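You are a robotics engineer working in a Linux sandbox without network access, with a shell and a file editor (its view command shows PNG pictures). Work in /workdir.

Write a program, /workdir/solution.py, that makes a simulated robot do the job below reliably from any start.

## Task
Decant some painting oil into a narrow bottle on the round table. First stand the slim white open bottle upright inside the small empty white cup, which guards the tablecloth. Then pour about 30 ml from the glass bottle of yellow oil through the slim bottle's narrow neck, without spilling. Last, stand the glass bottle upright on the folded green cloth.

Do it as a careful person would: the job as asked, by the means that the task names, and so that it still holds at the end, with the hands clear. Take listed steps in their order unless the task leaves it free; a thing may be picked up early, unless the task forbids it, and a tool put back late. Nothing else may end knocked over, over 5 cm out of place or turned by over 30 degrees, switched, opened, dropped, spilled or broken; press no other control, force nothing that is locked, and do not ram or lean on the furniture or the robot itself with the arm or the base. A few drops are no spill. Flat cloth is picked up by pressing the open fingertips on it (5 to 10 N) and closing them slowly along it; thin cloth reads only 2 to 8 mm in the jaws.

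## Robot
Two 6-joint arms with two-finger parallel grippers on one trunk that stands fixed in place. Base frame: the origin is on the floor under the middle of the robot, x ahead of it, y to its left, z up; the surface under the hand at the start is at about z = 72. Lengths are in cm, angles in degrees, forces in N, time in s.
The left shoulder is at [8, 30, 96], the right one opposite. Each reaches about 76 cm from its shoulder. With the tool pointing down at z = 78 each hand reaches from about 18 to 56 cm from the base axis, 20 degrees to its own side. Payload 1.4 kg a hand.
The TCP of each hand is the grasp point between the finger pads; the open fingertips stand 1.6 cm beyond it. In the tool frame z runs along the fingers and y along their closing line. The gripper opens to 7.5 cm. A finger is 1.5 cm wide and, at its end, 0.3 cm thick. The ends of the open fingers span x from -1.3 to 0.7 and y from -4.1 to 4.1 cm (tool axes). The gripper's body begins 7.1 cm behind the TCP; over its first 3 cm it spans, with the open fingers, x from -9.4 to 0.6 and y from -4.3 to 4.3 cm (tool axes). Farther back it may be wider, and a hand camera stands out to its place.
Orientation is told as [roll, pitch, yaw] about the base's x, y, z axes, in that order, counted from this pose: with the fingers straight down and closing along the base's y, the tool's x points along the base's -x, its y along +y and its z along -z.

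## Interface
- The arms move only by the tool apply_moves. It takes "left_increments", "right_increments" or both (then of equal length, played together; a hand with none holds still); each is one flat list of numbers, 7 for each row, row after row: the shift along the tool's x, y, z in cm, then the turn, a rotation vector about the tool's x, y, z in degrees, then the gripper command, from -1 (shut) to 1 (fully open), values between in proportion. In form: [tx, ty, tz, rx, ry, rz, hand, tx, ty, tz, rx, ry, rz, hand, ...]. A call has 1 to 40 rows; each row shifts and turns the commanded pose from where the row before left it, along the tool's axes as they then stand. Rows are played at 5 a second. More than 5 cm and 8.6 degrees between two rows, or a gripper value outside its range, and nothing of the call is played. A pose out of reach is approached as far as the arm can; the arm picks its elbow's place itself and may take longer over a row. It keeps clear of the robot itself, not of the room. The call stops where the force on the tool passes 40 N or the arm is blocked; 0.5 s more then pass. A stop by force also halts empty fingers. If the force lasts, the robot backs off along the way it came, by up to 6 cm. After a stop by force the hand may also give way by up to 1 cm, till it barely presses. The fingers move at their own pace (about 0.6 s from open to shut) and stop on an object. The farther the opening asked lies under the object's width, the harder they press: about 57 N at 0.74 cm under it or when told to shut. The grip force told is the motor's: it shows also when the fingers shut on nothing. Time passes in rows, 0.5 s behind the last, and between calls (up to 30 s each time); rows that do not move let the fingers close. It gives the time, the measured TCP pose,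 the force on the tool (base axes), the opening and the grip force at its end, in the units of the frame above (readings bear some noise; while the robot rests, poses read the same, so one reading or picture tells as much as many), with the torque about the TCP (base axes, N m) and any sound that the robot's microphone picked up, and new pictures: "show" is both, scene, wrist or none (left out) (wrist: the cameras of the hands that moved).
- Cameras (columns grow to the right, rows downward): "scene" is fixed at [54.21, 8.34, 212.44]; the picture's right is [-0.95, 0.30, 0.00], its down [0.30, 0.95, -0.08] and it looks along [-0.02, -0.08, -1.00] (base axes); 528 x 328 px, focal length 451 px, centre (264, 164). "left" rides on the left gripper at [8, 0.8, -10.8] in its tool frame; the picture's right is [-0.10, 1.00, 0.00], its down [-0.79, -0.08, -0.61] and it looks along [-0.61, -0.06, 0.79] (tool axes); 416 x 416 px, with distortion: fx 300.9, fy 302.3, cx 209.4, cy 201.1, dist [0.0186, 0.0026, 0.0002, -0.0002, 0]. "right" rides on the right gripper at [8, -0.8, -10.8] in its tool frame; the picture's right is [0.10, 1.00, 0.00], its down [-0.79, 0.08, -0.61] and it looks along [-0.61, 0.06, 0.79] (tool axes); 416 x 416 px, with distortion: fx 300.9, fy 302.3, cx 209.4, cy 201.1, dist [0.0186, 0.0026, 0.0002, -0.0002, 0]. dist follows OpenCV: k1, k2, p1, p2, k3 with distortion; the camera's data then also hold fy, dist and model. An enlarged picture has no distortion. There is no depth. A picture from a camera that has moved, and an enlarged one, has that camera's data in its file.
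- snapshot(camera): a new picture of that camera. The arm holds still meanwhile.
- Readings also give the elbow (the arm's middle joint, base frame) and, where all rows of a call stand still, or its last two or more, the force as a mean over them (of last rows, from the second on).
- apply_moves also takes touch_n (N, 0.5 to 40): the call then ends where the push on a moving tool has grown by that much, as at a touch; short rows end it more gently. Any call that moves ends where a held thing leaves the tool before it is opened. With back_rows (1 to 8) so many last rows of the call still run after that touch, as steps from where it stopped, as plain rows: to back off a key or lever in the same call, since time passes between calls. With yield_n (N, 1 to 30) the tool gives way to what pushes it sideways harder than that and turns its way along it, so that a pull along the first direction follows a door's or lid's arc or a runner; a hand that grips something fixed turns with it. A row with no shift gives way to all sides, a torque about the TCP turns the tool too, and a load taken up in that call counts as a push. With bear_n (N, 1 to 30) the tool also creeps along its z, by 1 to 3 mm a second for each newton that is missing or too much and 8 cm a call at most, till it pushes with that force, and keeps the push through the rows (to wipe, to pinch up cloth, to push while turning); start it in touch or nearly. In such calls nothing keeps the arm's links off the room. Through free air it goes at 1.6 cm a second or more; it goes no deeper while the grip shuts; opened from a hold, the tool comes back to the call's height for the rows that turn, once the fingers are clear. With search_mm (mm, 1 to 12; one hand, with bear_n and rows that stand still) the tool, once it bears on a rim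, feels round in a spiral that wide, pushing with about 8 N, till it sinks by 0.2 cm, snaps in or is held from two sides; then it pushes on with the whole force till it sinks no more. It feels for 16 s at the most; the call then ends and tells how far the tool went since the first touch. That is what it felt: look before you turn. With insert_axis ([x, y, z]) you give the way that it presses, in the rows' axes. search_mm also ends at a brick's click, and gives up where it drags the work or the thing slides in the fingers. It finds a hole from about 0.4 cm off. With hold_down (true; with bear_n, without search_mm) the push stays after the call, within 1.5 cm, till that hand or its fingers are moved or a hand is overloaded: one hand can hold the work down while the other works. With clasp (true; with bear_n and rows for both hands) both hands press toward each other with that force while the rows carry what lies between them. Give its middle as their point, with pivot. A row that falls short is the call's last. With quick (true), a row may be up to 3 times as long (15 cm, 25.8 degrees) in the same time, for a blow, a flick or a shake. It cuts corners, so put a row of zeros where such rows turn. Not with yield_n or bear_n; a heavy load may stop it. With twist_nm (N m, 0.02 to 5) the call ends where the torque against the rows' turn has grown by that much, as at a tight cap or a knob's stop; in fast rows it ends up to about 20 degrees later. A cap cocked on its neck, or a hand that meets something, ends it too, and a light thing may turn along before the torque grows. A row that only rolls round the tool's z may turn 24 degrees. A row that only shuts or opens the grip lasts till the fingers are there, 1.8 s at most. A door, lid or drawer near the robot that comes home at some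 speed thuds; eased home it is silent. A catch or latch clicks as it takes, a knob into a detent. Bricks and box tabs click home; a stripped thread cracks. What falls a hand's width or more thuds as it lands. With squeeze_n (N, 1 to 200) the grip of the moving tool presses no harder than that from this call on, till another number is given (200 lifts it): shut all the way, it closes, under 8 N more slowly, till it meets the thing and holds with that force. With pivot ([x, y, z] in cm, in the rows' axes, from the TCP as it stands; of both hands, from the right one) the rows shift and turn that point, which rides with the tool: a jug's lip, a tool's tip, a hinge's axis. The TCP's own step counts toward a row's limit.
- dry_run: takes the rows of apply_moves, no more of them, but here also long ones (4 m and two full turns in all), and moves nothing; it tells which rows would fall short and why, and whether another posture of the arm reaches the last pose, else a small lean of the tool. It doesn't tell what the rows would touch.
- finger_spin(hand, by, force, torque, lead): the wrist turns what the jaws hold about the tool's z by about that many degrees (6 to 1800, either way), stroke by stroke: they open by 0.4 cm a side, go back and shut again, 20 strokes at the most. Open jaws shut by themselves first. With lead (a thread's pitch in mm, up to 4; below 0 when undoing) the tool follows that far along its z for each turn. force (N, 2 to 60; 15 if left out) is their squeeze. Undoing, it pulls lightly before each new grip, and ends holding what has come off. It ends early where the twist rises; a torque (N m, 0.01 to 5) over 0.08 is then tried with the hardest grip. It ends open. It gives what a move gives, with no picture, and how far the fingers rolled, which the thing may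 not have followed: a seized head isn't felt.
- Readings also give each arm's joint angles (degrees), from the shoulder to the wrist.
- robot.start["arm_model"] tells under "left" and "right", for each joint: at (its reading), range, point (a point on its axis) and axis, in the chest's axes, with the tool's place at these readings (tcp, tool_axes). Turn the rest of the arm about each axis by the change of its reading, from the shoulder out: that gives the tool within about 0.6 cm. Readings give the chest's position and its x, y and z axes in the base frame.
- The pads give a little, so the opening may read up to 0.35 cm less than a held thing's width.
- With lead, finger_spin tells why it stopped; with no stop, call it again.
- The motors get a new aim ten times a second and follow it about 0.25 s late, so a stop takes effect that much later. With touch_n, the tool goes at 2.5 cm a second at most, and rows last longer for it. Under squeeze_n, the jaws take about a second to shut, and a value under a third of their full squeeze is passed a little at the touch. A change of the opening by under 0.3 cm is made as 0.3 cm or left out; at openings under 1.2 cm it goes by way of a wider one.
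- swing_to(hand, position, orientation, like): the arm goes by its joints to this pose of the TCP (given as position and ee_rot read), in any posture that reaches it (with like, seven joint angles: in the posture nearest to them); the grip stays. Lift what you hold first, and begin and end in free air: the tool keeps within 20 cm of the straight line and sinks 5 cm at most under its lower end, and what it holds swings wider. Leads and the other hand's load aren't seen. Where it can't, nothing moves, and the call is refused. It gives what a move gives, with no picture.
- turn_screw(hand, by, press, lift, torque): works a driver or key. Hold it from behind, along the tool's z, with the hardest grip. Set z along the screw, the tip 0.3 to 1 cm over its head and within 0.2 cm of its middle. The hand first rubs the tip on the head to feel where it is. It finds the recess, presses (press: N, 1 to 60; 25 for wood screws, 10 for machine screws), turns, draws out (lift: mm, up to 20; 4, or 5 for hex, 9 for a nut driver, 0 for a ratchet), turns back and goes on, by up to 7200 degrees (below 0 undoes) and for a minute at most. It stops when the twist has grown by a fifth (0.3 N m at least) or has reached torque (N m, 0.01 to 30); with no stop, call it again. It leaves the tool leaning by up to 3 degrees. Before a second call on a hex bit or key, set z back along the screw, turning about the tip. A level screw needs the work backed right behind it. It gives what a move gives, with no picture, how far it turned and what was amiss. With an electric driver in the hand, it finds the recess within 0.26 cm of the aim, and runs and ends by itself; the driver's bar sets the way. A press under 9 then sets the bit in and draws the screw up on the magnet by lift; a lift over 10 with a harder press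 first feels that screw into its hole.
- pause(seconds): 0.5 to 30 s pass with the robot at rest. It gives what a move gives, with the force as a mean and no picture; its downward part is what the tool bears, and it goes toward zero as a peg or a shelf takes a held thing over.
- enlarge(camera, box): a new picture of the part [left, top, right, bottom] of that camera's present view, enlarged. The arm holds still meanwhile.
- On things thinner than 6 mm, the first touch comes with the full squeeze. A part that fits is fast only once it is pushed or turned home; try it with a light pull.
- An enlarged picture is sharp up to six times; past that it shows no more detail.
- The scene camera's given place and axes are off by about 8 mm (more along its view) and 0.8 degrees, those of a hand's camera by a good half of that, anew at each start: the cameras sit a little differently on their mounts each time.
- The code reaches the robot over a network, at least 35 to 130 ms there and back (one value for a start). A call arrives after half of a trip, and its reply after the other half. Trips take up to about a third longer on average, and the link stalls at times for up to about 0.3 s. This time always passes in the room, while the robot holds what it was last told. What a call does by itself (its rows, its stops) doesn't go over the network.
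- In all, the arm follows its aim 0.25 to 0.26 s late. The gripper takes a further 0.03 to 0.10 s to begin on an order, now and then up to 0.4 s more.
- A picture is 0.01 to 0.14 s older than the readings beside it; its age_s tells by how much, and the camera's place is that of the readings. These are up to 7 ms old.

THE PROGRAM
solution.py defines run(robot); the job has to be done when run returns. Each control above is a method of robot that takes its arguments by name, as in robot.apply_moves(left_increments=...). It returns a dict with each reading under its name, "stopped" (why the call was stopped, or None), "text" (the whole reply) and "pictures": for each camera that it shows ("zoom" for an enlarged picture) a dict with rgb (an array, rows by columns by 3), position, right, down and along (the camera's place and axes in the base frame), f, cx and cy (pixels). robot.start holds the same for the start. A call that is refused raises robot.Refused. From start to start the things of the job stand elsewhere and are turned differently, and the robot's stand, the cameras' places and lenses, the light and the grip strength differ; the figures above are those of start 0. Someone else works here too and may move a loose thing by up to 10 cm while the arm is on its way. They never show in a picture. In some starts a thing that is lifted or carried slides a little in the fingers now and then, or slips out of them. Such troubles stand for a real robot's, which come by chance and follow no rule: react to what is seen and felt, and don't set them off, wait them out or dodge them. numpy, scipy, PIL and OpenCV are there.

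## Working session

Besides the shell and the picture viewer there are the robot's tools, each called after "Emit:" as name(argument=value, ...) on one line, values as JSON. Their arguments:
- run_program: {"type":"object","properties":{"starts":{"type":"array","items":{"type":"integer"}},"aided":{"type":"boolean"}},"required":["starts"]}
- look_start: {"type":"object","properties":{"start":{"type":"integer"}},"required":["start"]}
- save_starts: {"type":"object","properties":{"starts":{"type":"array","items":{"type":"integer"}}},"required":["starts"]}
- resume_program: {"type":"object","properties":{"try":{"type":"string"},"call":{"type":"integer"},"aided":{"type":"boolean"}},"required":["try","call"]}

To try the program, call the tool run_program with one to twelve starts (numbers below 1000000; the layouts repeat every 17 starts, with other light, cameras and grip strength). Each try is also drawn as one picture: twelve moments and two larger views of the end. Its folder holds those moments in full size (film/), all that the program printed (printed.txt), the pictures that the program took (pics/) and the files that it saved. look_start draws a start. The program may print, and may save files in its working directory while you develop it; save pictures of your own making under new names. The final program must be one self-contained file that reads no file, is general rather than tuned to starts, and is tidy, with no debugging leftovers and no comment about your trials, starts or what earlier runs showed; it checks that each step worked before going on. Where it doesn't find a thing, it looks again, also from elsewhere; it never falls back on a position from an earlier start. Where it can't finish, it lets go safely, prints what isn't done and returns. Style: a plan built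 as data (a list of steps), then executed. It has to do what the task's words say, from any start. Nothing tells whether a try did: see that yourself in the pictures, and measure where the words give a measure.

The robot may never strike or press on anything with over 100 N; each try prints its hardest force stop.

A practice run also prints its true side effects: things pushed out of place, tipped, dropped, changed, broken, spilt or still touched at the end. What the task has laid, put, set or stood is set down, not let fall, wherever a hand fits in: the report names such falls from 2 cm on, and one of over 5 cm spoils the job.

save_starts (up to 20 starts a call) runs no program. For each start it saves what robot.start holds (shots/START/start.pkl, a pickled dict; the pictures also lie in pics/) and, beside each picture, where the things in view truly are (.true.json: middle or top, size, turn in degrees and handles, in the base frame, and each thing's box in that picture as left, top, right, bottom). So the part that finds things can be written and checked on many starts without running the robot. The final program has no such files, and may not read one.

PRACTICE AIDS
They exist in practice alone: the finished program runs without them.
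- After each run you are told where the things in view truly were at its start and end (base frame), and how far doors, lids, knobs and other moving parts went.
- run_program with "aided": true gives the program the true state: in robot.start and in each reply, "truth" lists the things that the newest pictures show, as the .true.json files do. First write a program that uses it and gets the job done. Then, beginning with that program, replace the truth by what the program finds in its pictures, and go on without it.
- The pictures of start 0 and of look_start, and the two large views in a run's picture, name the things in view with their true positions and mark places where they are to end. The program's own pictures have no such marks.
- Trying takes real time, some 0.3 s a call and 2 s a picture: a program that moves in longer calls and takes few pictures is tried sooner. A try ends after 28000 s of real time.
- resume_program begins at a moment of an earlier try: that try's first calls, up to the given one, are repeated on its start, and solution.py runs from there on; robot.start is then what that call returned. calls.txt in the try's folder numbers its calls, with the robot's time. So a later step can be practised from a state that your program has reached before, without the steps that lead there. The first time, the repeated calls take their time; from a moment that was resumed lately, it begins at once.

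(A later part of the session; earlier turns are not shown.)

```bash
cd /workdir/dev; cat parts/a_geometry.py parts/b_things.py parts/c_vision.py
```

```text
"""Stand the slim bottle in the cup, pour 30 ml of oil into it, stand the oil bottle on the cloth.

Lengths are in cm, angles in degrees and volumes in ml; places are in the robot's base frame.
"""
import math
from collections import Counter
from contextlib import suppress
from dataclasses import dataclass
from itertools import product
from typing import Callable, NamedTuple

import cv2
import numpy as np
from scipy import ndimage
from scipy.spatial.distance import cdist

X, Y, UP = np.eye(3)
TABLE = 72.0
DOSE = 30.0


class Trouble(Exception):
    """Something did not go as it should have."""


class OutOfReach(Trouble):
    """The arm has no posture for what is asked."""


# ---------------------------------------------------------------- geometry

def unit(v):
    return v / (np.linalg.norm(v, axis=-1, keepdims=True) + 1e-12)


def sin(angle):
    return math.sin(math.radians(angle))


def cos(angle):
    return math.cos(math.radians(angle))


def heading(angle):
    return np.array([cos(angle), sin(angle), 0.0])


def bearing(v):
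    return math.degrees(math.atan2(v[1], v[0]))


def elevation(v):
    return math.degrees(math.atan2(v[2], math.hypot(v[0], v[1])))


def apart(a, b):
    """Level distance between places."""
    return np.hypot(a[..., 0] - b[0], a[..., 1] - b[1])


def turn(vector):
    return cv2.Rodrigues(np.radians(np.asarray(vector, float)))[0]


def turn_vector(matrix):
    return np.degrees(cv2.Rodrigues(matrix)[0].ravel())


def ramp(value, low, high):
    return np.clip((value - low) / (high - low), 0, 1)


class Pose:
    """A place p with axes R. A thing's pose has its origin at the foot and z along its axis."""

    def __init__(self, p=(0, 0, 0), R=np.eye(3)):
        self.p, self.R = np.asarray(p, float), R

    def __matmul__(self, other):
        if isinstance(other, Pose):
            return Pose(self @ other.p, self.R @ other.R)
        return self.p + other @ self.R.T

    def inverse(self):
        return Pose(-self.p @ self.R, self.R.T)

    def moved(self, shift):
        return Pose(self.p + shift, self.R)

    def turned(self, vector, pivot):
        R = turn(vector)
        return Pose(pivot + R @ (self.p - pivot), R @ self.R)

    def at(self, height):
        return self.p + height * self.R[:, 2]

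    @property
    def tilt(self):
        return math.degrees(math.acos(np.clip(self.R[2, 2], -1, 1)))

    def angle_to(self, other):
        return np.linalg.norm(turn_vector(self.R.T @ other.R))

    def path_to(self, other, stride, swing):
        """Poses on the straight way to another one, at most stride cm and swing degrees apart."""
        shift, vector = other.p - self.p, turn_vector(self.R.T @ other.R)
        n = int(max(np.linalg.norm(shift) / stride, np.linalg.norm(vector) / swing)) + 1
        return [Pose(self.p + shift * k / n, self.R @ turn(vector * k / n)) for k in range(1, n + 1)]


def backed(pose, distance):
    return pose.moved(-distance * pose.R[:, 2])


def hand_axes(yaw, pitch, roll=0.0):
    """Tool axes with the fingers raised by pitch from straight down, toward the heading yaw."""
    return turn(yaw * UP) @ turn(-pitch * Y) @ turn(roll * X) @ np.diag([-1.0, 1.0, -1.0])


# ---------------------------------------------------------------- shapes

class Side(NamedTuple):
    """The two flanks of a cone's section, from radius r0 at height h0 to r1 at h1."""
    r0: float
    h0: float
    r1: float
    h1: float
    weight: float = 1.0

    def trace(self, eye):
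        n = max(2, round((self.h1 - self.h0) / 0.45))
        share = np.tile((np.arange(n) + 0.5) / n, 2)
        r, h = self.r0 + share * (self.r1 - self.r0), self.h0 + share * (self.h1 - self.h0)
        slope = (self.r1 - self.r0) / (self.h1 - self.h0)
        graze = (r + slope * (eye[:, 2:] - h)) / (np.hypot(eye[:, :1], eye[:, 1:2]) + 1e-6)
        angle = np.arctan2(eye[:, 1:2], eye[:, :1]) + np.repeat([1, -1], n) * np.arccos(np.clip(graze, -1, 1))
        radial = np.stack([np.cos(angle), np.sin(angle), 0 * angle], -1)
        points = r[:, None] * radial + h[:, None] * UP
        along = (UP + slope * radial) * (self.h1 - self.h0) / n
        return points, along, radial - slope * UP, self.weight * (np.abs(graze) < 1)


class Ring(NamedTuple):
    """A circle: the 'top' or 'foot' edge of a solid, the 'upper' or 'lower' edge of a band,
    the edge of a 'hole', or a 'flat' circle."""
    r: float
    h: float
    kind: str
    weight: float = 1.0

    def trace(self, eye):
        n = 36
        angle = np.arange(n) * 2 * np.pi / n
        radial = np.stack([np.cos(angle), np.sin(angle), 0 * angle], -1)
        facing = eye @ radial.T > self.r
        far = np.hypot(eye[:, :1], eye[:, 1:2]) + 1e-6
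        rise = np.repeat((eye[:, 2:] - self.h) / far, n, 1)
        seen, outward = {
            "top": (facing != (rise > 0), radial + UP),
            "foot": (facing == (rise > 0), radial - UP),
            "upper": (facing, UP),
            "lower": (facing, -UP),
            "hole": (rise > np.minimum(0.3, far / 70), -radial),
            "flat": (rise > 0, radial),
        }[self.kind]
        along = np.cross(UP, radial) * 2 * np.pi * self.r / n
        spread = np.zeros((len(eye), n, 1))
        return spread + self.r * radial + self.h * UP, spread + along, spread + outward, self.weight * seen


class Crease(NamedTuple):
    """A straight edge, with a direction that leads out of the body."""
    start: tuple
    end: tuple
    outward: tuple

    def trace(self, eye):
        n = 12
        along = np.subtract(self.end, self.start) / n
        spread = np.zeros((len(eye), n, 1))
        points = spread + self.start + (np.arange(n)[:, None] + 0.5) * along
        return points, spread + along, spread + self.outward, np.ones((len(eye), n))


class Shape(NamedTuple):
    """Edges, and the profile (radius, height) of the body that may lie before or behind them."""
    edges: tuple
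    profile: tuple = ()

    def outline(self, eye):
        """For eyes in the thing's own frame: points on the edges, their outward normals square
        to the line of sight, and the visible length of edge that each point stands for."""
        traces = []
        for edge in self.edges:
            points, along, outward, weight = edge.trace(eye)
            across = np.cross(unit(points - eye[:, None]), along)
            normals = unit(across) * np.sign(np.sum(across * outward, -1, keepdims=True))
            length = weight * np.linalg.norm(across, axis=-1)
            if self.profile and getattr(edge, "kind", "") != "hole":
                length = length * self._misses_body(eye[:, None], points + 0.1 * normals - eye[:, None])
            traces.append((points, normals, length))
        return (np.concatenate(part, 1) for part in zip(*traces))

    def _misses_body(self, eye, rays):
        radii, heights = zip(*self.profile)
        nearest = -np.sum(eye[..., :2] * rays[..., :2], -1) / (np.sum(rays[..., :2] ** 2, -1) + 1e-9)
        clear = True
        for share in [nearest] + [(h - eye[..., 2]) / (rays[..., 2] + 1e-9) for h in heights]:
            x, y, h = np.moveaxis(eye + share[..., None] * rays, -1, 0)
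            clear = clear & (np.hypot(x, y) > np.interp(h.round(4), heights, radii, left=-1, right=-1))
        return clear


class Cue(NamedTuple):
    """A colour map is high at depths inside a shape's outline and lower, by full, at beyond outside it."""
    colour: str
    shape: Shape
    depths: tuple
    beyond: float = None
    full: float = 1.0


# ---------------------------------------------------------------- the things

@dataclass(frozen=True, eq=False)
class Thing:
    """A round thing: cues to search it by, the score that counts as found, and a shape to measure it by."""
    name: str
    radius: float
    height: float
    cues: tuple
    enough: float
    shape: Shape = None
    colours: tuple = ("light",)
    mass: float = 0.0
    squeeze: float = 0.0
    grip_height: float = 0.0


SLIM_HEIGHT, OIL_HEIGHT, COLLAR_HEIGHT = 15.0, 14.3, 12.1
CUP_FLOOR, CUP_PLAY = 0.4, 1.3      # the floor's height, and the room around the slim bottle's foot on it
SLIM_PROFILE = ((1.42, 0.05), (1.47, 7.5), (1.47, 10.0), (1.47, 12.0), (1.06, 13.0), (1.06, SLIM_HEIGHT))
SLIM_HOLE = (Ring(0.93, SLIM_HEIGHT, "hole"),)
SLIM_UPPER = (Side(1.5, 7.5, 1.48, 12.0), Ring(1.47, 12.0, "top"), Side(1.47, 12.0, 1.06, 13.0),
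              Side(1.06, 13.0, 1.06, SLIM_HEIGHT), Ring(1.06, SLIM_HEIGHT, "top"))
SLIM_WHOLE = (Ring(1.42, 0.05, "foot"), Side(1.48, 0.2, 1.5, 7.5)) + SLIM_UPPER
SLIM_FLANKS = Shape((Side(1.48, 0.5, 1.5, 8.0),))
CUP_SHAPE = Shape((Ring(2.85, 0.05, "foot"), Side(2.9, 0.2, 3.65, 7.0), Ring(3.65, 7.0, "top")),
                  ((2.85, 0.05), (3.65, 7.0)))
RIM_SHAPE = Shape((Side(3.38, 4.5, 3.65, 7.0), Ring(3.65, 7.0, "top")), ((1.8, 0.0), (1.8, 20.0)))
COLLAR_EDGE = (Ring(1.48, 11.82, "foot"), Ring(1.48, 12.35, "top", 0.5))
COLLAR_BAND = (Ring(1.48, 11.82, "lower"), Ring(1.24, 12.45, "upper"))
COLLAR_FLANK = Shape((Ring(1.48, 11.82, "lower"), Side(1.48, 11.82, 1.48, 12.35), Ring(1.24, 12.45, "upper", 0.5)))
LABEL = (Ring(2.9, 1.6, "lower", 0.4), Side(2.9, 1.6, 2.9, 7.4, 0.4), Ring(2.9, 7.4, "upper", 0.4))
OIL_BODY = Shape((Ring(2.75, 0.4, "foot"), Side(2.85, 0.4, 2.85, 7.6), Ring(2.8, 7.6, "top")),
                 ((2.75, 0.4), (2.8, 7.6)))

SLIM = Thing("slim bottle", 1.5, SLIM_HEIGHT,
             (Cue("white", Shape(SLIM_WHOLE, SLIM_PROFILE), (0.5,), 0.6),
              Cue("light", Shape(SLIM_HOLE), (0.15,), 0.6, 0.06)),
             0.5, Shape(SLIM_WHOLE + SLIM_HOLE, SLIM_PROFILE), ("light", "warm"),
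             mass=0.02, squeeze=20, grip_height=10.2)
NECK = Thing("slim bottle's neck", 1.5, SLIM_HEIGHT,
             (Cue("white", Shape(SLIM_UPPER, SLIM_PROFILE), (0.4,), 0.4),
              Cue("light", Shape(SLIM_HOLE), (0.08,), 0.3, 0.1)),
             0.2, Shape(SLIM_UPPER + SLIM_HOLE, SLIM_PROFILE), ("light", "warm"))
CUP = Thing("cup", 3.7, 7.0, (Cue("white", CUP_SHAPE, (0.4, 0.8, 2.0), 0.6),), 0.5, CUP_SHAPE)
RIM = Thing("cup's rim", 3.7, 7.0, (Cue("white", RIM_SHAPE, (0.15,), 0.4),), 0.8, RIM_SHAPE)
OIL = Thing("oil bottle", 2.9, OIL_HEIGHT,
            (Cue("solid", OIL_BODY, (0.6,), 0.7),
             Cue("oil", Shape((Ring(2.0, 7.5, "top"), Ring(2.0, 7.5, "foot"))), (0.0,), None, 0.5),
             Cue("light", Shape(COLLAR_EDGE), (0.12,), 0.4, 0.2)),
            0.3, Shape(COLLAR_EDGE + COLLAR_BAND[1:] + LABEL), mass=0.32, squeeze=200, grip_height=7.1)
COLLAR = Thing("oil bottle's collar", 2.9, OIL_HEIGHT,
               (Cue("plain", Shape(COLLAR_BAND), (0.12,), 0.0),), 0.6, Shape(COLLAR_EDGE + COLLAR_BAND[1:]))
BAND = Thing("oil bottle's collar", 2.9, OIL_HEIGHT,
             (Cue("grey", Shape(COLLAR_BAND), (0.1, 0.25)), Cue("matte", COLLAR_FLANK, (0.07,), 0.07, 0.25)),
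             0.8, COLLAR_FLANK, ("matte",))
CLOTH = Thing("green cloth", 11.0, 2.1,
              (Cue("green", Shape(tuple(Ring(r, 2.1, "flat") for r in (4, 7, 8))), (0.0,)),), 0.45)
CYLINDERS = {SLIM: ((1.5, SLIM_HEIGHT),), CUP: ((3.7, 7.0),), OIL: ((2.9, 10.8), (1.5, OIL_HEIGHT)), CLOTH: ()}
FINGER_EDGES = Shape(tuple(edge for s in (1, -1) for edge in (
    Crease((0.7, 4.09 * s, 0.0), (0.7, 5.25 * s, -3.5), (0, s, 0)),
    Crease((-1.3, 3.75 * s, 0.6), (-4.7, 4.09 * s, -2.0), (0, -s, 0)))))
FINGERS = Thing("hand's fingers", 0.0, 0.0, (Cue("dark", FINGER_EDGES, (0.12,), 0.12, 0.1),), 0.5, FINGER_EDGES, ("dark",))


# ---------------------------------------------------------------- pictures

class Sighting(NamedTuple):
    """seen is the pose as the camera has it; place is the foot's position with the camera's lean
    taken out; quality is the share of the outline that lies on edges."""
    seen: Pose
    place: np.ndarray
    quality: float


class View:
    """A picture with its camera and the colour maps that things are told by."""

    def __init__(self, picture, correction=Pose()):
        self.eye = correction @ np.array(picture["position"], float)
        self.axes = np.array([picture["right"], picture["down"], picture["along"]], float) @ correction.R.T
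        self.focal = np.array([picture["f"], picture.get("fy", picture["f"])])
        self.centre = np.array([picture["cx"], picture["cy"]]) - 0.5
        self.bulge = picture.get("dist", (0.0,))[0]
        rgb = cv2.GaussianBlur(np.asarray(picture["rgb"], np.float32), (0, 0), 0.7) + 6
        r, g, b = cv2.split(rgb)
        self.size = np.array(r.shape[::-1])
        low, high = np.minimum(np.minimum(r, g), b), np.maximum(np.maximum(r, g), b)
        cyan = (g + b - 2 * r) / (g + b + 2 * r)
        tablecloth = (cyan > 0.17) & (b > g)
        tint, shade = ((np.median(cyan[tablecloth]), np.median(r[tablecloth])) if tablecloth.mean() > 0.02
                       else (0.3, 60.0))
        solid = 1 - ramp(cyan / tint, 0.4, 0.7)
        white = ramp(low / shade, 1.05, 1.55) * ramp(low / high, 0.55, 0.7) * solid
        light = np.sqrt(low / 255)
        rough = ndimage.gaussian_gradient_magnitude(light, 1.0)
        disc = cv2.getStructuringElement(cv2.MORPH_ELLIPSE, (9, 9))
        matte = cv2.morphologyEx(light * (1 - 0.5 * ramp(high, 225, 245)), cv2.MORPH_OPEN, disc)
        self.maps = {
            "light": light,
            "red": np.sqrt(r / 255),
            "matte": matte,
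            "grey": ramp(low / high, 0.65, 0.8) * ramp(matte, 0.5, 0.62),
            "dark": 1 - np.sqrt(high / 255),
            "solid": solid,
            "white": white,
            "plain": ramp(low / high, 0.65, 0.8) * ramp(low, 60, 90) * (1 - ramp(rough, 0.004, 0.02)),
            "oil": ramp((g - b) / (g + b), -0.06, 0.02) * (1 - white) * solid,
            "warm": 0.5 * (r - b) / (r + b + 20),
            "green": ramp((g - np.maximum(r, b)) / g, 0.1, 0.22) - (1 - solid) * (b > g),
        }

    def project(self, points):
        local = (points - self.eye) @ self.axes.T
        xy = local[..., :2] / np.maximum(local[..., 2:], 0.1)
        return self.centre + self.focal * xy * (1 + self.bulge * np.sum(xy * xy, -1, keepdims=True))

    def frame(self, point, half):
        """The box of pixels that shows half cm around a place."""
        size = round(2 * half * self.focal[0] / np.linalg.norm(point - self.eye))
        corner = np.clip(np.round(self.project(point) - size / 2), 0, self.size - size)
        return [int(v) for v in (*corner, *(corner + size))]

    def sample(self, image, points):
        """The image's values at these places; nan outside the picture."""
        uv = self.project(points)
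        return ndimage.map_coordinates(image, [uv[..., 1], uv[..., 0]], order=1, cval=np.nan)

    def match(self, thing, feet, R=np.eye(3)):
        """How well (0 to 1) the thing would explain the picture with its foot at each of these places."""
        cell = np.linalg.norm(self.eye - feet.mean(0)) / 25
        eyes, index = np.unique(np.round((self.eye - feet) @ R / cell), axis=0, return_inverse=True)
        scores = np.ones(len(feet))
        for cue in thing.cues:
            live = scores >= 0.3 * scores.max()
            outline = tuple(cue.shape.outline(cell * eyes))
            points, normals, length = (part[:, outline[2].any(0)][index[live]] for part in outline)
            points, normals = feet[live, None] + points @ R.T, normals @ R.T
            value = np.mean([self.sample(self.maps[cue.colour], points - d * normals) for d in cue.depths], 0)
            if cue.beyond is not None:
                value -= self.sample(self.maps[cue.colour], points + cue.beyond * normals)
            whole, shown = length.sum(1), np.sum(length * np.isfinite(value), 1)
            mean = np.nansum(length * np.clip(value / cue.full, -0.5, 1), 1) / np.maximum(shown, 0.7 * whole + 1)
            scores[live] *= np.where(whole > 0, np.maximum(mean, 0.1), cue is not thing.cues[0])
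            scores[~live] = 0
        return scores

    def locate(self, thing, expected, pivot, spread, *axes):
        """Measure a thing from where it is expected and from the best matches on a grid around there."""
        shifts = grid(np.zeros(3), *axes)
        scores = self.match(thing, expected.p + shifts, expected.R)
        top, reach = scores.max(), 1.5 * max(step for _, _, step in axes)
        across = np.cross(shifts, unit(expected.at(10) - self.eye))
        best = self.fit(thing.shape, expected, pivot, spread, reach, 0.0, thing.colours)
        merit = best.quality - 0.05
        for handicap in (0.0, 0.05, 0.1, 0.1):
            k = scores.argmax()
            if scores[k] > 0.7 * top and merit < 0.97 - handicap:
                found = self.fit(thing.shape, expected, pivot, spread, reach, shifts[k], thing.colours)
                if found.quality - handicap > merit:
                    best, merit = found, found.quality - handicap
                scores[np.linalg.norm(across - across[k], axis=1) < reach] = 0
        if best.quality < (0.55 if top > 0.3 * thing.enough else 0.8):
            raise Trouble(f"the {thing.name} is not where it was expected")
        return best

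    def fit(self, shape, expected, pivot, spread, reach, shift=0.0, colours=("light",)):
        """Pull an outline onto the picture's edges. The pose may shift from the expected one
        and lean about pivot; spread holds the likely size of each (x, y, z, lean)."""
        axis = np.concatenate([np.zeros(3), expected.R[:, 2]])
        prior = np.diag(np.array([*spread, spread[3], spread[3]], float) ** -2) + 1e4 * np.outer(axis, axis)
        state = np.concatenate([np.zeros(3) + shift, np.zeros(3)])
        pixel = np.linalg.norm(expected.at(10) - self.eye) / self.focal[0]
        fine = max(0.06, 1.5 * pixel)
        for span in np.geomspace(max(reach, 2 * fine), 2 * fine, 6):
            pose = expected.moved(state[:3]).turned(state[3:], pivot)
            points, normals, length = (a[0] for a in shape.outline((pose.inverse() @ self.eye)[None]))
            points, normals = pose @ points, normals @ pose.R.T
            images = [cv2.GaussianBlur(self.maps[colour], (0, 0), max(0.5, span / pixel / 10)) for colour in colours]
            gaps, strength = self._nearest_edges(images, points, normals, span)
            shown = np.sum(length * np.isfinite(gaps))
            gaps = np.nan_to_num(gaps)
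            slopes = np.hstack([normals, np.radians(np.cross(points - pivot, normals))])
            change = np.zeros(6)
            for _ in range(6):
                agree = 1 / (1 + ((gaps - slopes @ change) / (0.3 * span)) ** 2) ** 2
                weighted = slopes.T * length * strength * agree / (0.5 * fine) ** 2
                change = np.linalg.solve(weighted @ slopes + prior, weighted @ gaps - prior @ state)
            state += change
        close = np.abs(gaps - slopes @ change) < fine
        quality = np.sum(length * strength * close) / max(shown, 0.4 * length.sum(), 1e-6)
        return Sighting(expected.moved(state[:3]).turned(state[3:], pivot), expected.p + state[:3], quality)

    def _nearest_edges(self, images, points, normals, span):
        """Along each normal: how far off one of the images falls most steeply, and how clearly (0 to 1)."""
        steps = np.linspace(-1.25, 1.25, 31) * span
        values = np.array([self.sample(image, points[:, None] + steps[:, None] * normals[:, None]) for image in images])
        fall = np.nan_to_num(values[..., :-4] - values[..., 4:])
        contrast, fall = np.abs(fall).max(0), np.maximum(fall, -0.35 * fall).max(0)
        steps, rows = steps[2:-2], np.arange(len(points))
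        peak = (fall[:, 1:-1] >= fall[:, :-2]) & (fall[:, 1:-1] > fall[:, 2:])
        merit = peak * np.sqrt(fall[:, 1:-1]) * np.exp(-0.5 * (steps[1:-1] / (0.8 * span)) ** 2)
        k = merit.argmax(1) + 1
        before, top, after = fall[rows, k - 1], fall[rows, k], fall[rows, k + 1]
        nudge = np.clip(0.5 * (after - before) / (2 * top - before - after + 1e-9), -0.5, 0.5)
        gaps = np.where(np.isfinite(values[0]).all(1), steps[k] + nudge * (steps[1] - steps[0]), np.nan)
        return gaps, ramp(contrast[rows, k], 0.008, 0.04) * (merit.max(1) > 0) * np.isfinite(gaps)


def grid(centre, *axes):
    """Places around centre; each axis is (direction, half width, step)."""
    places = np.array(centre, float)[None]
    for direction, half, step in axes:
        n = round(half / step)
        places = (places[:, None] + np.arange(-n, n + 1)[:, None] * step * direction).reshape(-1, 3)
    return places


def box(half, half_up, step):
    """The axes of a grid that lies square to the table."""
    return (X, half, step), (Y, half, step), (UP, half_up, step)
```

```bash
cd /workdir/dev; cat parts/d_arm.py parts/e_table.py
```

```text
# ---------------------------------------------------------------- the arms

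OPEN, SHUT = 1.0, -1.0
CAMERA_SLANT = 37.7     # the hand camera looks this far across the fingers' direction


def hand_spheres(half_opening):
    """Rows of x, y, z and radius in the tool frame that cover the gripper and its camera."""
    finger = ((-0.3, 0.2, 1, 0.9), (-1.2, 0.6, -1.3, 1.4), (-0.8, 1.3, -4.5, 1.7), (-4, 1, -3.5, 1.6),
              (-8.2, 1.4, -6, 1.7), (-4.5, 1.4, -6, 1.7), (-0.8, 1.4, -6, 1.7))
    return np.array([(x, s * (half_opening + y), z, r) for x, y, z, r in finger for s in (1, -1)]
                    + [(x, y, -8, 1.7) for x, y in product((-0.9, -4.5, -8), (-2.9, 0, 2.9))]
                    + [(-4.9, 0, -11, 3.1), (-4.9, 0, -14.5, 3.1), (1, 0, -12.5, 1), (4.5, 0, -12.5, 1),
                       (9.2, 0, -12.4, 2)])


class Link:
    """Passes calls on to the robot and keeps its newest readings."""

    def __init__(self, robot):
        self.robot, self.readings = robot, dict(robot.start)

    def call(self, control, **arguments):
        reply = getattr(self.robot, control)(**arguments)
        self.readings.update(reply)
        return reply


class Arm:
    """An arm with its hand camera. Its moves allow for the joints' give and friction."""

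    LOW = np.array([-140, -88, 2, -88, -88, -118.0])
    HIGH = np.array([140, 118, 175, 88, 88, 118.0])
    STIFFNESS = np.array([80, 80, 80, 10, 10, 10.0])                # N m per radian
    FRICTION = np.array([0.17, 0.65, 0.42, 0.43, 0.23, 0.22])       # as the lag that it causes
    FRICTION_PER_KG = np.array([0.45, 1.6, 0.5, 1.7, 0.25, 0.1])

    def __init__(self, link, side):
        self.link, self.side = link, side
        model, chest = link.readings["arm_model"][side], link.readings["chest position"]
        points, last_axis = np.add(model["point"], chest), np.array(model["axis"][6])
        wrist = points[6] + last_axis * ((points[5] - points[6]) @ last_axis)
        links = np.array([points[3] - points[1], points[4] - points[3], wrist - points[4]])
        self.base = np.array([points[0, 0], points[0, 1], points[1, 2]])
        self.offset = apart(points[0], points[1])
        self.lengths = np.linalg.norm(links, axis=1)
        self.crook = 90 - elevation(links[1]) - model["at"][1] - model["at"][3]
        self.wrist = np.array(model["tool_axes"]) @ (wrist - chest - model["tcp"])
        self.bend = Pose()                  # from the tool as read to the tool as its camera finds it
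        self.mount = Pose()                 # how far the camera sits off its given place
        self.trim = np.zeros((2, 6))        # learnt corrections for joints that turn back, and forth
        self.grip, self.held, self.grasp, self.mass, self.width = OPEN, None, None, 0.0, 0.0
        self.command, self.aim = self.reading, self.joints(self.reading)
        picture = link.readings["pictures"][side]
        with suppress(Trouble):
            fingers = View(picture).locate(FINGERS, self.pose, self.pose.p, (0.8, 0.8, 0.8, 0.3), *box(1.6, 1.6, 0.2))
            self.mount = Pose((self.pose.p - fingers.place) @ self.pose.R)
        self.lens = self.mount @ (self.pose.inverse() @ np.array(picture["position"]))

    @property
    def reading(self):
        roll, pitch, yaw = self.link.readings[f"{self.side}_ee_rot"]
        return Pose(self.link.readings[f"{self.side}_position"], hand_axes(yaw, -pitch, roll))

    @property
    def opening(self):
        return self.link.readings[f"{self.side}_opening"]

    @property
    def pose(self):
        return self.reading @ self.bend

    @property
    def load(self):
        """The pose of what the hand holds."""
        return self.pose @ self.grasp

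    @property
    def slid(self):
        """Whether the fingers have slid up onto the held bottle's shoulder."""
        return bool(self.held) and self.opening < self.width - 0.16

    def chain(self, q):
        """The places of the shoulder, the elbow and the two wrist joints, and the tool's pose as read."""
        out = heading(q[0])
        across = np.array([-out[1], out[0], 0.0])
        slopes = np.radians(np.cumsum(q[1:4]) + [0, self.crook, 0])[:, None]
        links = np.sin(slopes) * out + np.cos(slopes) * UP
        points = np.cumsum([self.base + self.offset * out, *(self.lengths[:, None] * links)], 0)
        x = np.cos(slopes[2]) * out - np.sin(slopes[2]) * UP
        R = np.stack([x, across, links[2]], 1) @ turn(-q[4] * X) @ turn(q[5] * UP)
        return points, Pose(points[3] - R @ self.wrist, R)

    def pose_at(self, q):
        return self.chain(q)[1] @ self.bend

    def joints(self, pose):
        """The joint angles for a pose; for one out of reach, the elbow's falls below its range."""
        pose = pose @ self.bend.inverse()
        wrist = pose @ self.wrist - self.base
        out = heading(bearing(wrist))
        x, y, z = np.array([out, [-out[1], out[0], 0.0], UP]) @ pose.R
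        slope = math.degrees(math.atan2(x[2], z[2])) % 360
        upper, fore, hand = self.lengths
        far, high = wrist @ out - self.offset - hand * sin(slope), wrist[2] - hand * cos(slope)
        fold = math.degrees(math.acos(np.clip((far ** 2 + high ** 2 - upper ** 2 - fore ** 2) / (2 * upper * fore), -1, 1)))
        shoulder = math.degrees(math.atan2(far, high) - math.atan2(fore * sin(fold), upper + fore * cos(fold)))
        elbow = fold - self.crook if fold > 0 else -20
        return np.array([bearing(wrist), shoulder, elbow, slope - shoulder - elbow,
                         math.degrees(math.asin(np.clip(y[2], -1, 1))), math.degrees(math.atan2(y[0], y[1]))])

    def slack(self, q):
        """How far, as an angle, the joints are from their limits and the elbow from straight."""
        return min((q - self.LOW).min(), (self.HIGH - q).min(), 0.5 * (q[2] + self.crook - 12))

    def spheres(self, q):
        """Rows of x, y, z and radius that cover the arm and what it holds."""
        points, pose = self.chain(q)
        pose = pose @ self.bend
        hand = hand_spheres(self.opening / 2)
        limbs = [points[i] + (points[i + 1] - points[i]) * k / 4 for i in (0, 1) for k in range(1, 5)] + [points[3]]
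        rows = [np.column_stack([pose @ hand[:, :3], hand[:, 3]]), [(*p, 4.0) for p in limbs]]
        if self.held:
            r, load = self.held.radius, pose @ self.grasp
            rows.append([(*load.at(h), r) for h in np.linspace(r / 2, self.held.height - r, 7)])
        return np.vstack(rows)

    def aiming(self, eye, target, dip, aside=0.0):
        """The pose that puts the camera at eye, with the target dip degrees below its axis and aside of it."""
        way = target - eye
        swerve = math.degrees(math.asin(min(0.9, max(-0.9, sin(aside) / cos(elevation(way))))))
        slope = elevation([apart(target, eye) * cos(swerve), 0, way[2]])
        R = hand_axes(bearing(way) + swerve, slope + dip + 90 - CAMERA_SLANT)
        return Pose(eye - R @ self.lens, R)

    def over(self, place):
        """The pose aimed at, shifted level so that the held thing's foot is over a place."""
        pose = self.pose_at(self.aim)
        return pose.moved((place - pose @ self.grasp.p) * [1, 1, 0])

    def view(self, frame=None):
        """A new picture from the hand's camera, or of a part of it enlarged."""
        if frame is None:
            picture = self.link.call("snapshot", camera=self.side)["pictures"][self.side]
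        else:
            picture = self.link.call("enlarge", camera=self.side, box=frame)["pictures"]["zoom"]
        return View(picture, self.pose @ self.mount @ self.reading.inverse())

    def level_by(self, upright):
        """Take the lean that the camera finds in an upright thing to be the hand's own."""
        self.bend = Pose(R=self.reading.R.T @ upright.R.T @ self.pose.R)

    def line(self, goal, stride=1.2, swing=3.0, learn=True):
        self.follow([self.joints(pose) for pose in self.pose_at(self.aim).path_to(goal, stride, swing)], learn)

    def follow(self, path, learn=True):
        """Pass through these joint angles, leading each joint by what sag and friction take from it."""
        if min(map(self.slack, path)) < min(-3, self.slack(self.aim) - 1):
            raise Trouble(f"the {self.side} hand's way is out of reach")
        for part in np.array_split(np.array(path), math.ceil(len(path) / 32)):
            last, way, commands = self.joints(self.pose), np.zeros(6), []
            for q in part:
                moving = np.abs(q - last) > 0.05
                way, last = np.where(moving, np.sign(q - last), way), np.where(moving, q, last)
                commands.append(self._lead(q, way))
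            self.aim = part[-1]
            self._play(commands + [commands[-1], self._lead(self.aim)])
        if learn:
            miss = np.clip(self.aim - self.joints(self.pose), -1, 1) * (way != 0)
            self.trim = np.clip(self.trim + miss * np.where([way < 0, way > 0], 0.6, 0.3), -2.5, 2.5)

    def back_off(self):
        """Leave what is between the fingers, upward and back as far as the arm can."""
        start = self.pose_at(self.aim)
        for back, up in ((3, 8), (6, 5), (10, 0), (0, 8), (3, 3), (5, 0)):
            goal = backed(start, back).moved(up * UP)
            if self.slack(self.joints(goal)) > 0:
                self.line(goal)
                return

    def close_on(self, thing, pose):
        self.grip = SHUT
        self._play([self.command] * 7, squeeze_n=thing.squeeze)
        if abs(self.opening - 2 * thing.radius) > 0.5:
            raise Trouble(f"the fingers missed the {thing.name}")
        self.held, self.mass, self.width = thing, thing.mass, self.opening
        self.hold_at(pose)

    def hold_at(self, pose):
        """Note where the held thing is, its x axis turned toward the hand."""
        grasp = self.pose.inverse() @ pose
        axis = unit(grasp.R[:, 2] * [1, 0, 1])
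        toward = unit(axis * axis[2] - UP)
        self.grasp = Pose(grasp.at(10) - 10 * axis, np.stack([toward, np.cross(axis, toward), axis], 1))

    def lower(self, drop):
        """Go down by about drop, and on in small steps until the held thing rests on something."""
        start = self.pose_at(self.aim)
        self.line(start.moved((1.2 - drop) * UP), 0.8)
        for beyond in np.arange(-0.8, 4.5, 0.4):
            before = self.pose.p[2]
            self.line(start.moved(-(drop + beyond) * UP), 0.2, learn=False)
            height = self.pose.p[2]
            if height - self.pose_at(self.aim).p[2] > 0.7 and before - height < 0.15:
                self.mass = 0.0
                self.follow([self.joints(start.moved((height - start.p[2]) * UP))] * 3, learn=False)
                return
        raise Trouble(f"the {self.held.name} did not come to rest")

    def release(self):
        self.grip, self.held, self.mass = OPEN, None, 0.0
        self._play([self.command] * 5)

    def _sag(self, q):
        """The angles by which the joints give under the load."""
        if not self.mass:
            return np.zeros(6)
        centre = self.bend @ self.grasp.at(0.4 * self.held.height)
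        rise = [(self.chain(q + d)[1] @ centre - self.chain(q - d)[1] @ centre)[2] for d in np.eye(6) / 2]
        return np.degrees(9.81 * self.mass * np.degrees(rise) / 100 / self.STIFFNESS)

    def _lead(self, q, way=None):
        """The command that brings the joints to q, each turning back (-1) or forth (1). With no way it is
        one that just holds them there, friction helping the loaded ones, so the arm does not count as blocked."""
        friction, sag, trim = self.FRICTION + self.mass * self.FRICTION_PER_KG, self._sag(q), self.trim
        if way is None:
            way, trim = -np.clip(sag / 2.2, -1, 1), np.sort(trim, 0)
        q = q + sag + way * friction + ((1 - way) * trim[0] + (1 + way) * trim[1]) / 2
        return self.chain(np.clip(q, self.LOW + 0.3, self.HIGH - 0.3))[1]

    def _play(self, commands, **options):
        rows = []
        for command in commands:
            for pose in self.command.path_to(command, 4.8, 8.3):
                step, self.command = self.command.inverse() @ pose, pose
                rows.append([*step.p, *turn_vector(step.R), self.grip])
        for first in range(0, len(rows), 40):
            increments = [float(value) for row in rows[first:first + 40] for value in row]
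            reply = self.link.call("apply_moves", **{f"{self.side}_increments": increments}, show="none", **options)
            trouble = reply["stopped"] or ""
            if self.held and (self.opening < 0.7 * self.held.radius or "left the tool" in trouble):
                trouble, self.held, self.mass = f"the {self.held.name} slipped out", None, 0.0
            if trouble:
                self.aim = self.joints(self.pose)
                if reply["stopped"]:
                    self.command = self.chain(self.aim + 0.7 * self._sag(self.aim))[1]
                raise Trouble(trouble)


# ---------------------------------------------------------------- the table: finding things and ways

class Table:
    """Knows where things stand, and moves the arms among them."""

    CENTRE = np.array([55.0, 2.0, TABLE])

    def __init__(self, robot):
        self.link = Link(robot)
        self.arms = self.left, self.right = Arm(self.link, "left"), Arm(self.link, "right")
        self.places = {}
        self.spots = {}             # where the scene camera last had each thing
        self.misses = {}            # from such a spot to where a hand found the thing
        self.offset = np.zeros(3)   # the one of these that the places go by
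        self.marks = {}             # how well each thing matched when it was first found
        self.views = {}             # the overview in which each thing was last found
        self.doubts = []            # places where a close look did not confirm a thing
        self.unsure = set()
        self.nested = False         # the slim bottle is in the cup
        self.overview = View(robot.start["pictures"]["scene"])

    def note(self, thing, place):
        if thing is CUP and self.nested:
            self.places[SLIM] = self.places[SLIM] + place - self.places[CUP]
        self.places[thing] = place
        self.unsure.discard(thing)

    def loose(self):
        """The things that stand on the table by themselves."""
        away = [arm.held for arm in self.arms] + [SLIM] * self.nested
        return [thing for thing in (OIL, CUP, SLIM, CLOTH) if thing not in away]

    def missing(self):
        return [thing for thing in self.loose() if thing not in self.places or thing in self.unsure]

    def survey(self):
        """Search the whole table for the missing things, from one view after another."""
        feet = grid(self.CENTRE, (X, 27, 0.5), (Y, 38, 0.5))
        for view, offset in self._overviews():
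            for thing in self.missing():
                score, place = self._search(view, thing, feet, offset)
                if score > thing.enough:
                    self._spot(thing, place, view)
                    self.marks.setdefault(thing, score)
            if not self.missing():
                return
        raise Trouble(f"the {self.missing()[0].name} is not to be seen")

    def watch(self):
        """Follow things that have been moved, as far as the scene camera shows them."""
        view = self.scene()
        for thing in self.loose():
            feet = grid([*(self.places[thing] - self.offset)[:2], TABLE], (X, 12, 0.5), (Y, 12, 0.5))
            score, place = self._search(view, thing, feet, self.offset)
            if score > max(thing.enough, 0.85 * self.marks[thing]):
                self._spot(thing, place, view)

    def anchor(self, thing):
        """A hand has measured this thing from close by: learn from it how far the scene camera is off."""
        miss = (self.places[thing] - self.spots[thing]) * [1, 1, 0]
        if np.linalg.norm(miss) < 4.5:
            self.misses[thing] = miss
            self.go_by(miss, thing)

    def go_by(self, offset, measured=None):
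        for thing in set(self.loose()) - {measured}:
            self.note(thing, self.places[thing] + offset - self.offset)
        self.offset = offset

    def shifted(self, thing, place):
        """A hand has brought a thing to a new place."""
        self.places[thing], self.spots[thing] = place, place - self.offset

    def _spot(self, thing, place, view):
        self.note(thing, place)
        self.spots[thing], self.views[thing] = place - self.offset, view

    def scene(self):
        return View(self.link.call("snapshot", camera="scene")["pictures"]["scene"])

    def _search(self, view, thing, feet, offset):
        """The best match among these places, those that a close look has not confirmed counting less."""
        scores, places, trust = view.match(thing, feet), feet + offset, np.ones(len(feet))
        for other in set(self.loose()) - set(self.missing()) - {thing}:
            if CLOTH not in (thing, other):
                scores[apart(places, self.places[other]) < 4.0] = 0
        for doubted, place in self.doubts:
            if doubted is thing and thing in self.unsure:
                trust[apart(places, place) < 4.5] *= 0.85
        best = np.argmax(scores + (scores > thing.enough) * trust * 10 * scores)
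        return scores[best], places[best]

    def _overviews(self):
        yield self.scene(), self.offset
        free = [arm for arm in self.arms if not arm.held]
        for arm in free:
            self.park(arm)
        yield self.scene(), self.offset
        for arm in free:
            self.take_viewpoint(arm, self.CENTRE, 48, 50, dip=8)
            view = arm.view()
            self.park(arm)
            yield view, np.zeros(3)

    def free_spots(self, place):
        """Pairs of a penalty and a spot of bare tablecloth near a place."""
        for spot in grid([*place[:2], TABLE], (X, 9, 3), (Y, 9, 3)):
            patch = grid(spot - self.offset, (X, 4, 0.5), (Y, 4, 0.5))
            covered = np.mean(self.overview.sample(self.overview.maps["solid"], patch))
            if covered < 0.05 and apart(spot, self.places[CLOTH]) > 15:
                yield 0.2 + apart(spot, place) / 15, spot

    def sight(self, arm, thing, half, half_up=2.5, lean=3.0, view=None):
        """Measure a standing thing with a hand's camera, in a box around where it is thought to be."""
        view, expected = view or arm.view(), Pose(self.places[thing])
        spread, axes = (half, half, min(0.8, 1.5 * half_up), lean), box(half, half_up, min(0.5, half / 6))
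        try:
            sighting = view.locate(thing, expected, arm.pose.p, spread, *axes)
        except Trouble:
            self.doubts.append((thing, expected.p))
            self.unsure.add(thing)
            raise
        self.note(thing, sighting.place)
        self.anchor(thing)
        return sighting

    def inspect(self, arm, thing, distance=31, rise=35, dip=10):
        """Take a close look at a thing, following it if it is moved."""
        for _ in range(4):
            before = self.places[thing]
            self.take_viewpoint(arm, before + 0.55 * thing.height * UP, distance, rise, dip, subject=(thing,))
            self.watch()
            expected = self.places[thing]
            if apart(expected, before) > 4.5:
                continue
            view = arm.view()
            try:
                sighting = self.sight(arm, thing, 4.5, view=view)
            except Trouble:
                sighting = self.sight(arm, thing, 13, view=view)
            if apart(sighting.place, expected) < 5:
                arm.level_by(sighting.seen)
                return
        raise Trouble(f"the {thing.name} does not stay in place")

    def room(self, arm, spheres, spare=()):
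        """The least distance from these spheres to the table, the things not spared and the other arm."""
        centres, radii = spheres[:, :3], spheres[:, 3]
        gaps = [centres[:, 2] - TABLE]
        for thing, place in self.places.items():
            for radius, height in () if thing in spare else CYLINDERS[thing]:
                out, over = apart(centres, place) - radius, centres[:, 2] - TABLE - height
                gaps.append(np.where(out > 0, np.hypot(out, np.maximum(over, 0)), np.maximum(out, over)))
        other = self.left if arm is self.right else self.right
        body = other.spheres(other.aim)
        gaps.append((cdist(centres, body[:, :3]) - body[:, 3]).min(1) - 1.5)
        return (np.min(gaps, 0) - radii).min()

    def hidden(self, arm, eye, target, width, subject):
        """How far anything but the subject reaches into a line of sight of this half width."""
        line = [(*(target + share * (eye - target)), width) for share in np.linspace(0.3, 0.8, 5)]
        return max(0.0, -self.room(arm, np.array(line), subject))

    def choose(self, arm, options, purpose, spare=()):
        """Of options (penalty, poses, result), the result whose poses leave the arm most slack and room."""
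        ranked = []
        for penalty, poses, result in options:
            joints = [arm.joints(pose) for pose in poses]
            slack = min(map(arm.slack, joints))
            if slack > 0:
                ranked.append((min(slack, 12) / 12 - penalty, joints, result))
        best, choice = -math.inf, None
        for worth, joints, result in sorted(ranked, key=lambda entry: -entry[0]):
            if worth > best:
                room = min(self.room(arm, arm.spheres(q), spare) for q in joints)
                worth -= 2 * max(0, 1 - room / 3)
                if room > 0.2 and worth > best:
                    best, choice = worth, result
        if choice is None:
            raise OutOfReach(f"the {arm.side} hand cannot get into place to {purpose}")
        return choice

    def take_viewpoint(self, arm, target, distance, rise, dip, subject=()):
        """Bring a camera to look at target from about this distance and angle above it, past what the hand holds."""
        def options():
            home = bearing(arm.base - target)
            for swerve, farther, higher in product(range(-40, 41, 10), (0, 4, -3, 8, 14), (0, 10, 20, -7)):
                way = cos(rise + higher) * heading(home + swerve) + sin(rise + higher) * UP
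                hidden = self.hidden(arm, target + 28 * way, target, 4.0, subject)
                for aside in (-21, 21) if arm.held else (0,):
                    pose = arm.aiming(target + (distance + farther) * way, target, dip, aside)
                    yield abs(swerve + aside) / 200 + abs(farther) / 25 + abs(higher) / 40 + hidden / 3, [pose], pose

        self.travel(arm, self.choose(arm, options(), "look"))

    def park(self, arm):
        self.travel(arm, Pose(arm.base * [0, 1.1, 0] + [31, 0, TABLE + 27], hand_axes(0, 0)))

    def travel(self, arm, goal):
        """Go to a pose by the way, direct or raised or drawn in, that keeps best clear of everything."""
        def detours(pose):
            inward = heading(bearing(arm.base - pose.p))
            shifts = (7 * UP, 14 * UP, 10 * inward, 9 * inward + 9 * UP, -10 * pose.R[:, 2])
            joints = [arm.joints(pose.moved(shift)) for shift in shifts]
            return [[]] + [[q] for q in joints if arm.slack(q) > 0]

        def rooms(route):
            return np.array([self.room(arm, arm.spheres(q)) for q in joint_path(route, 4.0)])

        def spills(route):
            steepest = max(50, arm.load.tilt, (goal @ arm.grasp).tilt) + 3
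            return any((arm.pose_at(q) @ arm.grasp).tilt > steepest for q in joint_path(route, 4.0))

        def cost(route):
            if arm.held is OIL and spills(route):
                return math.inf
            return np.sum(np.maximum(5 - rooms(route), 0) ** 3 + 0.5)

        end = arm.joints(goal)
        if np.abs(end - arm.aim).max() < 0.5:
            return
        ways = product(detours(arm.pose_at(arm.aim)), detours(goal))
        routes = [[arm.aim, *first, *last, end] for first, last in ways]
        route = routes[0] if cost(routes[0]) < 30 else min(routes, key=cost)
        gaps = rooms(route)
        if cost(route) == math.inf or gaps.min() < min(0, gaps[0], gaps[-1]) - 0.3:
            raise Trouble(f"the {arm.side} hand finds no free way")
        arm.follow(joint_path(route, 2.0 if arm.held else 3.5, eased=True))


def joint_path(route, step, eased=False):
    """Joint angles along a route, about step degrees apart; eased, it starts and ends slowly."""
    marks = np.cumsum([0] + [np.max(np.abs(b - a) * [1, 1, 1, 0.7, 0.7, 0.5]) for a, b in zip(route, route[1:])])
    shares = np.linspace(0, 1, int(marks[-1] / step * (1.4 if eased else 1)) + 3)
    if eased:
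        shares = (1 - np.cos(np.pi * shares)) / 2
    return np.transpose([np.interp(shares * marks[-1], marks, joint) for joint in np.transpose(route)])
```

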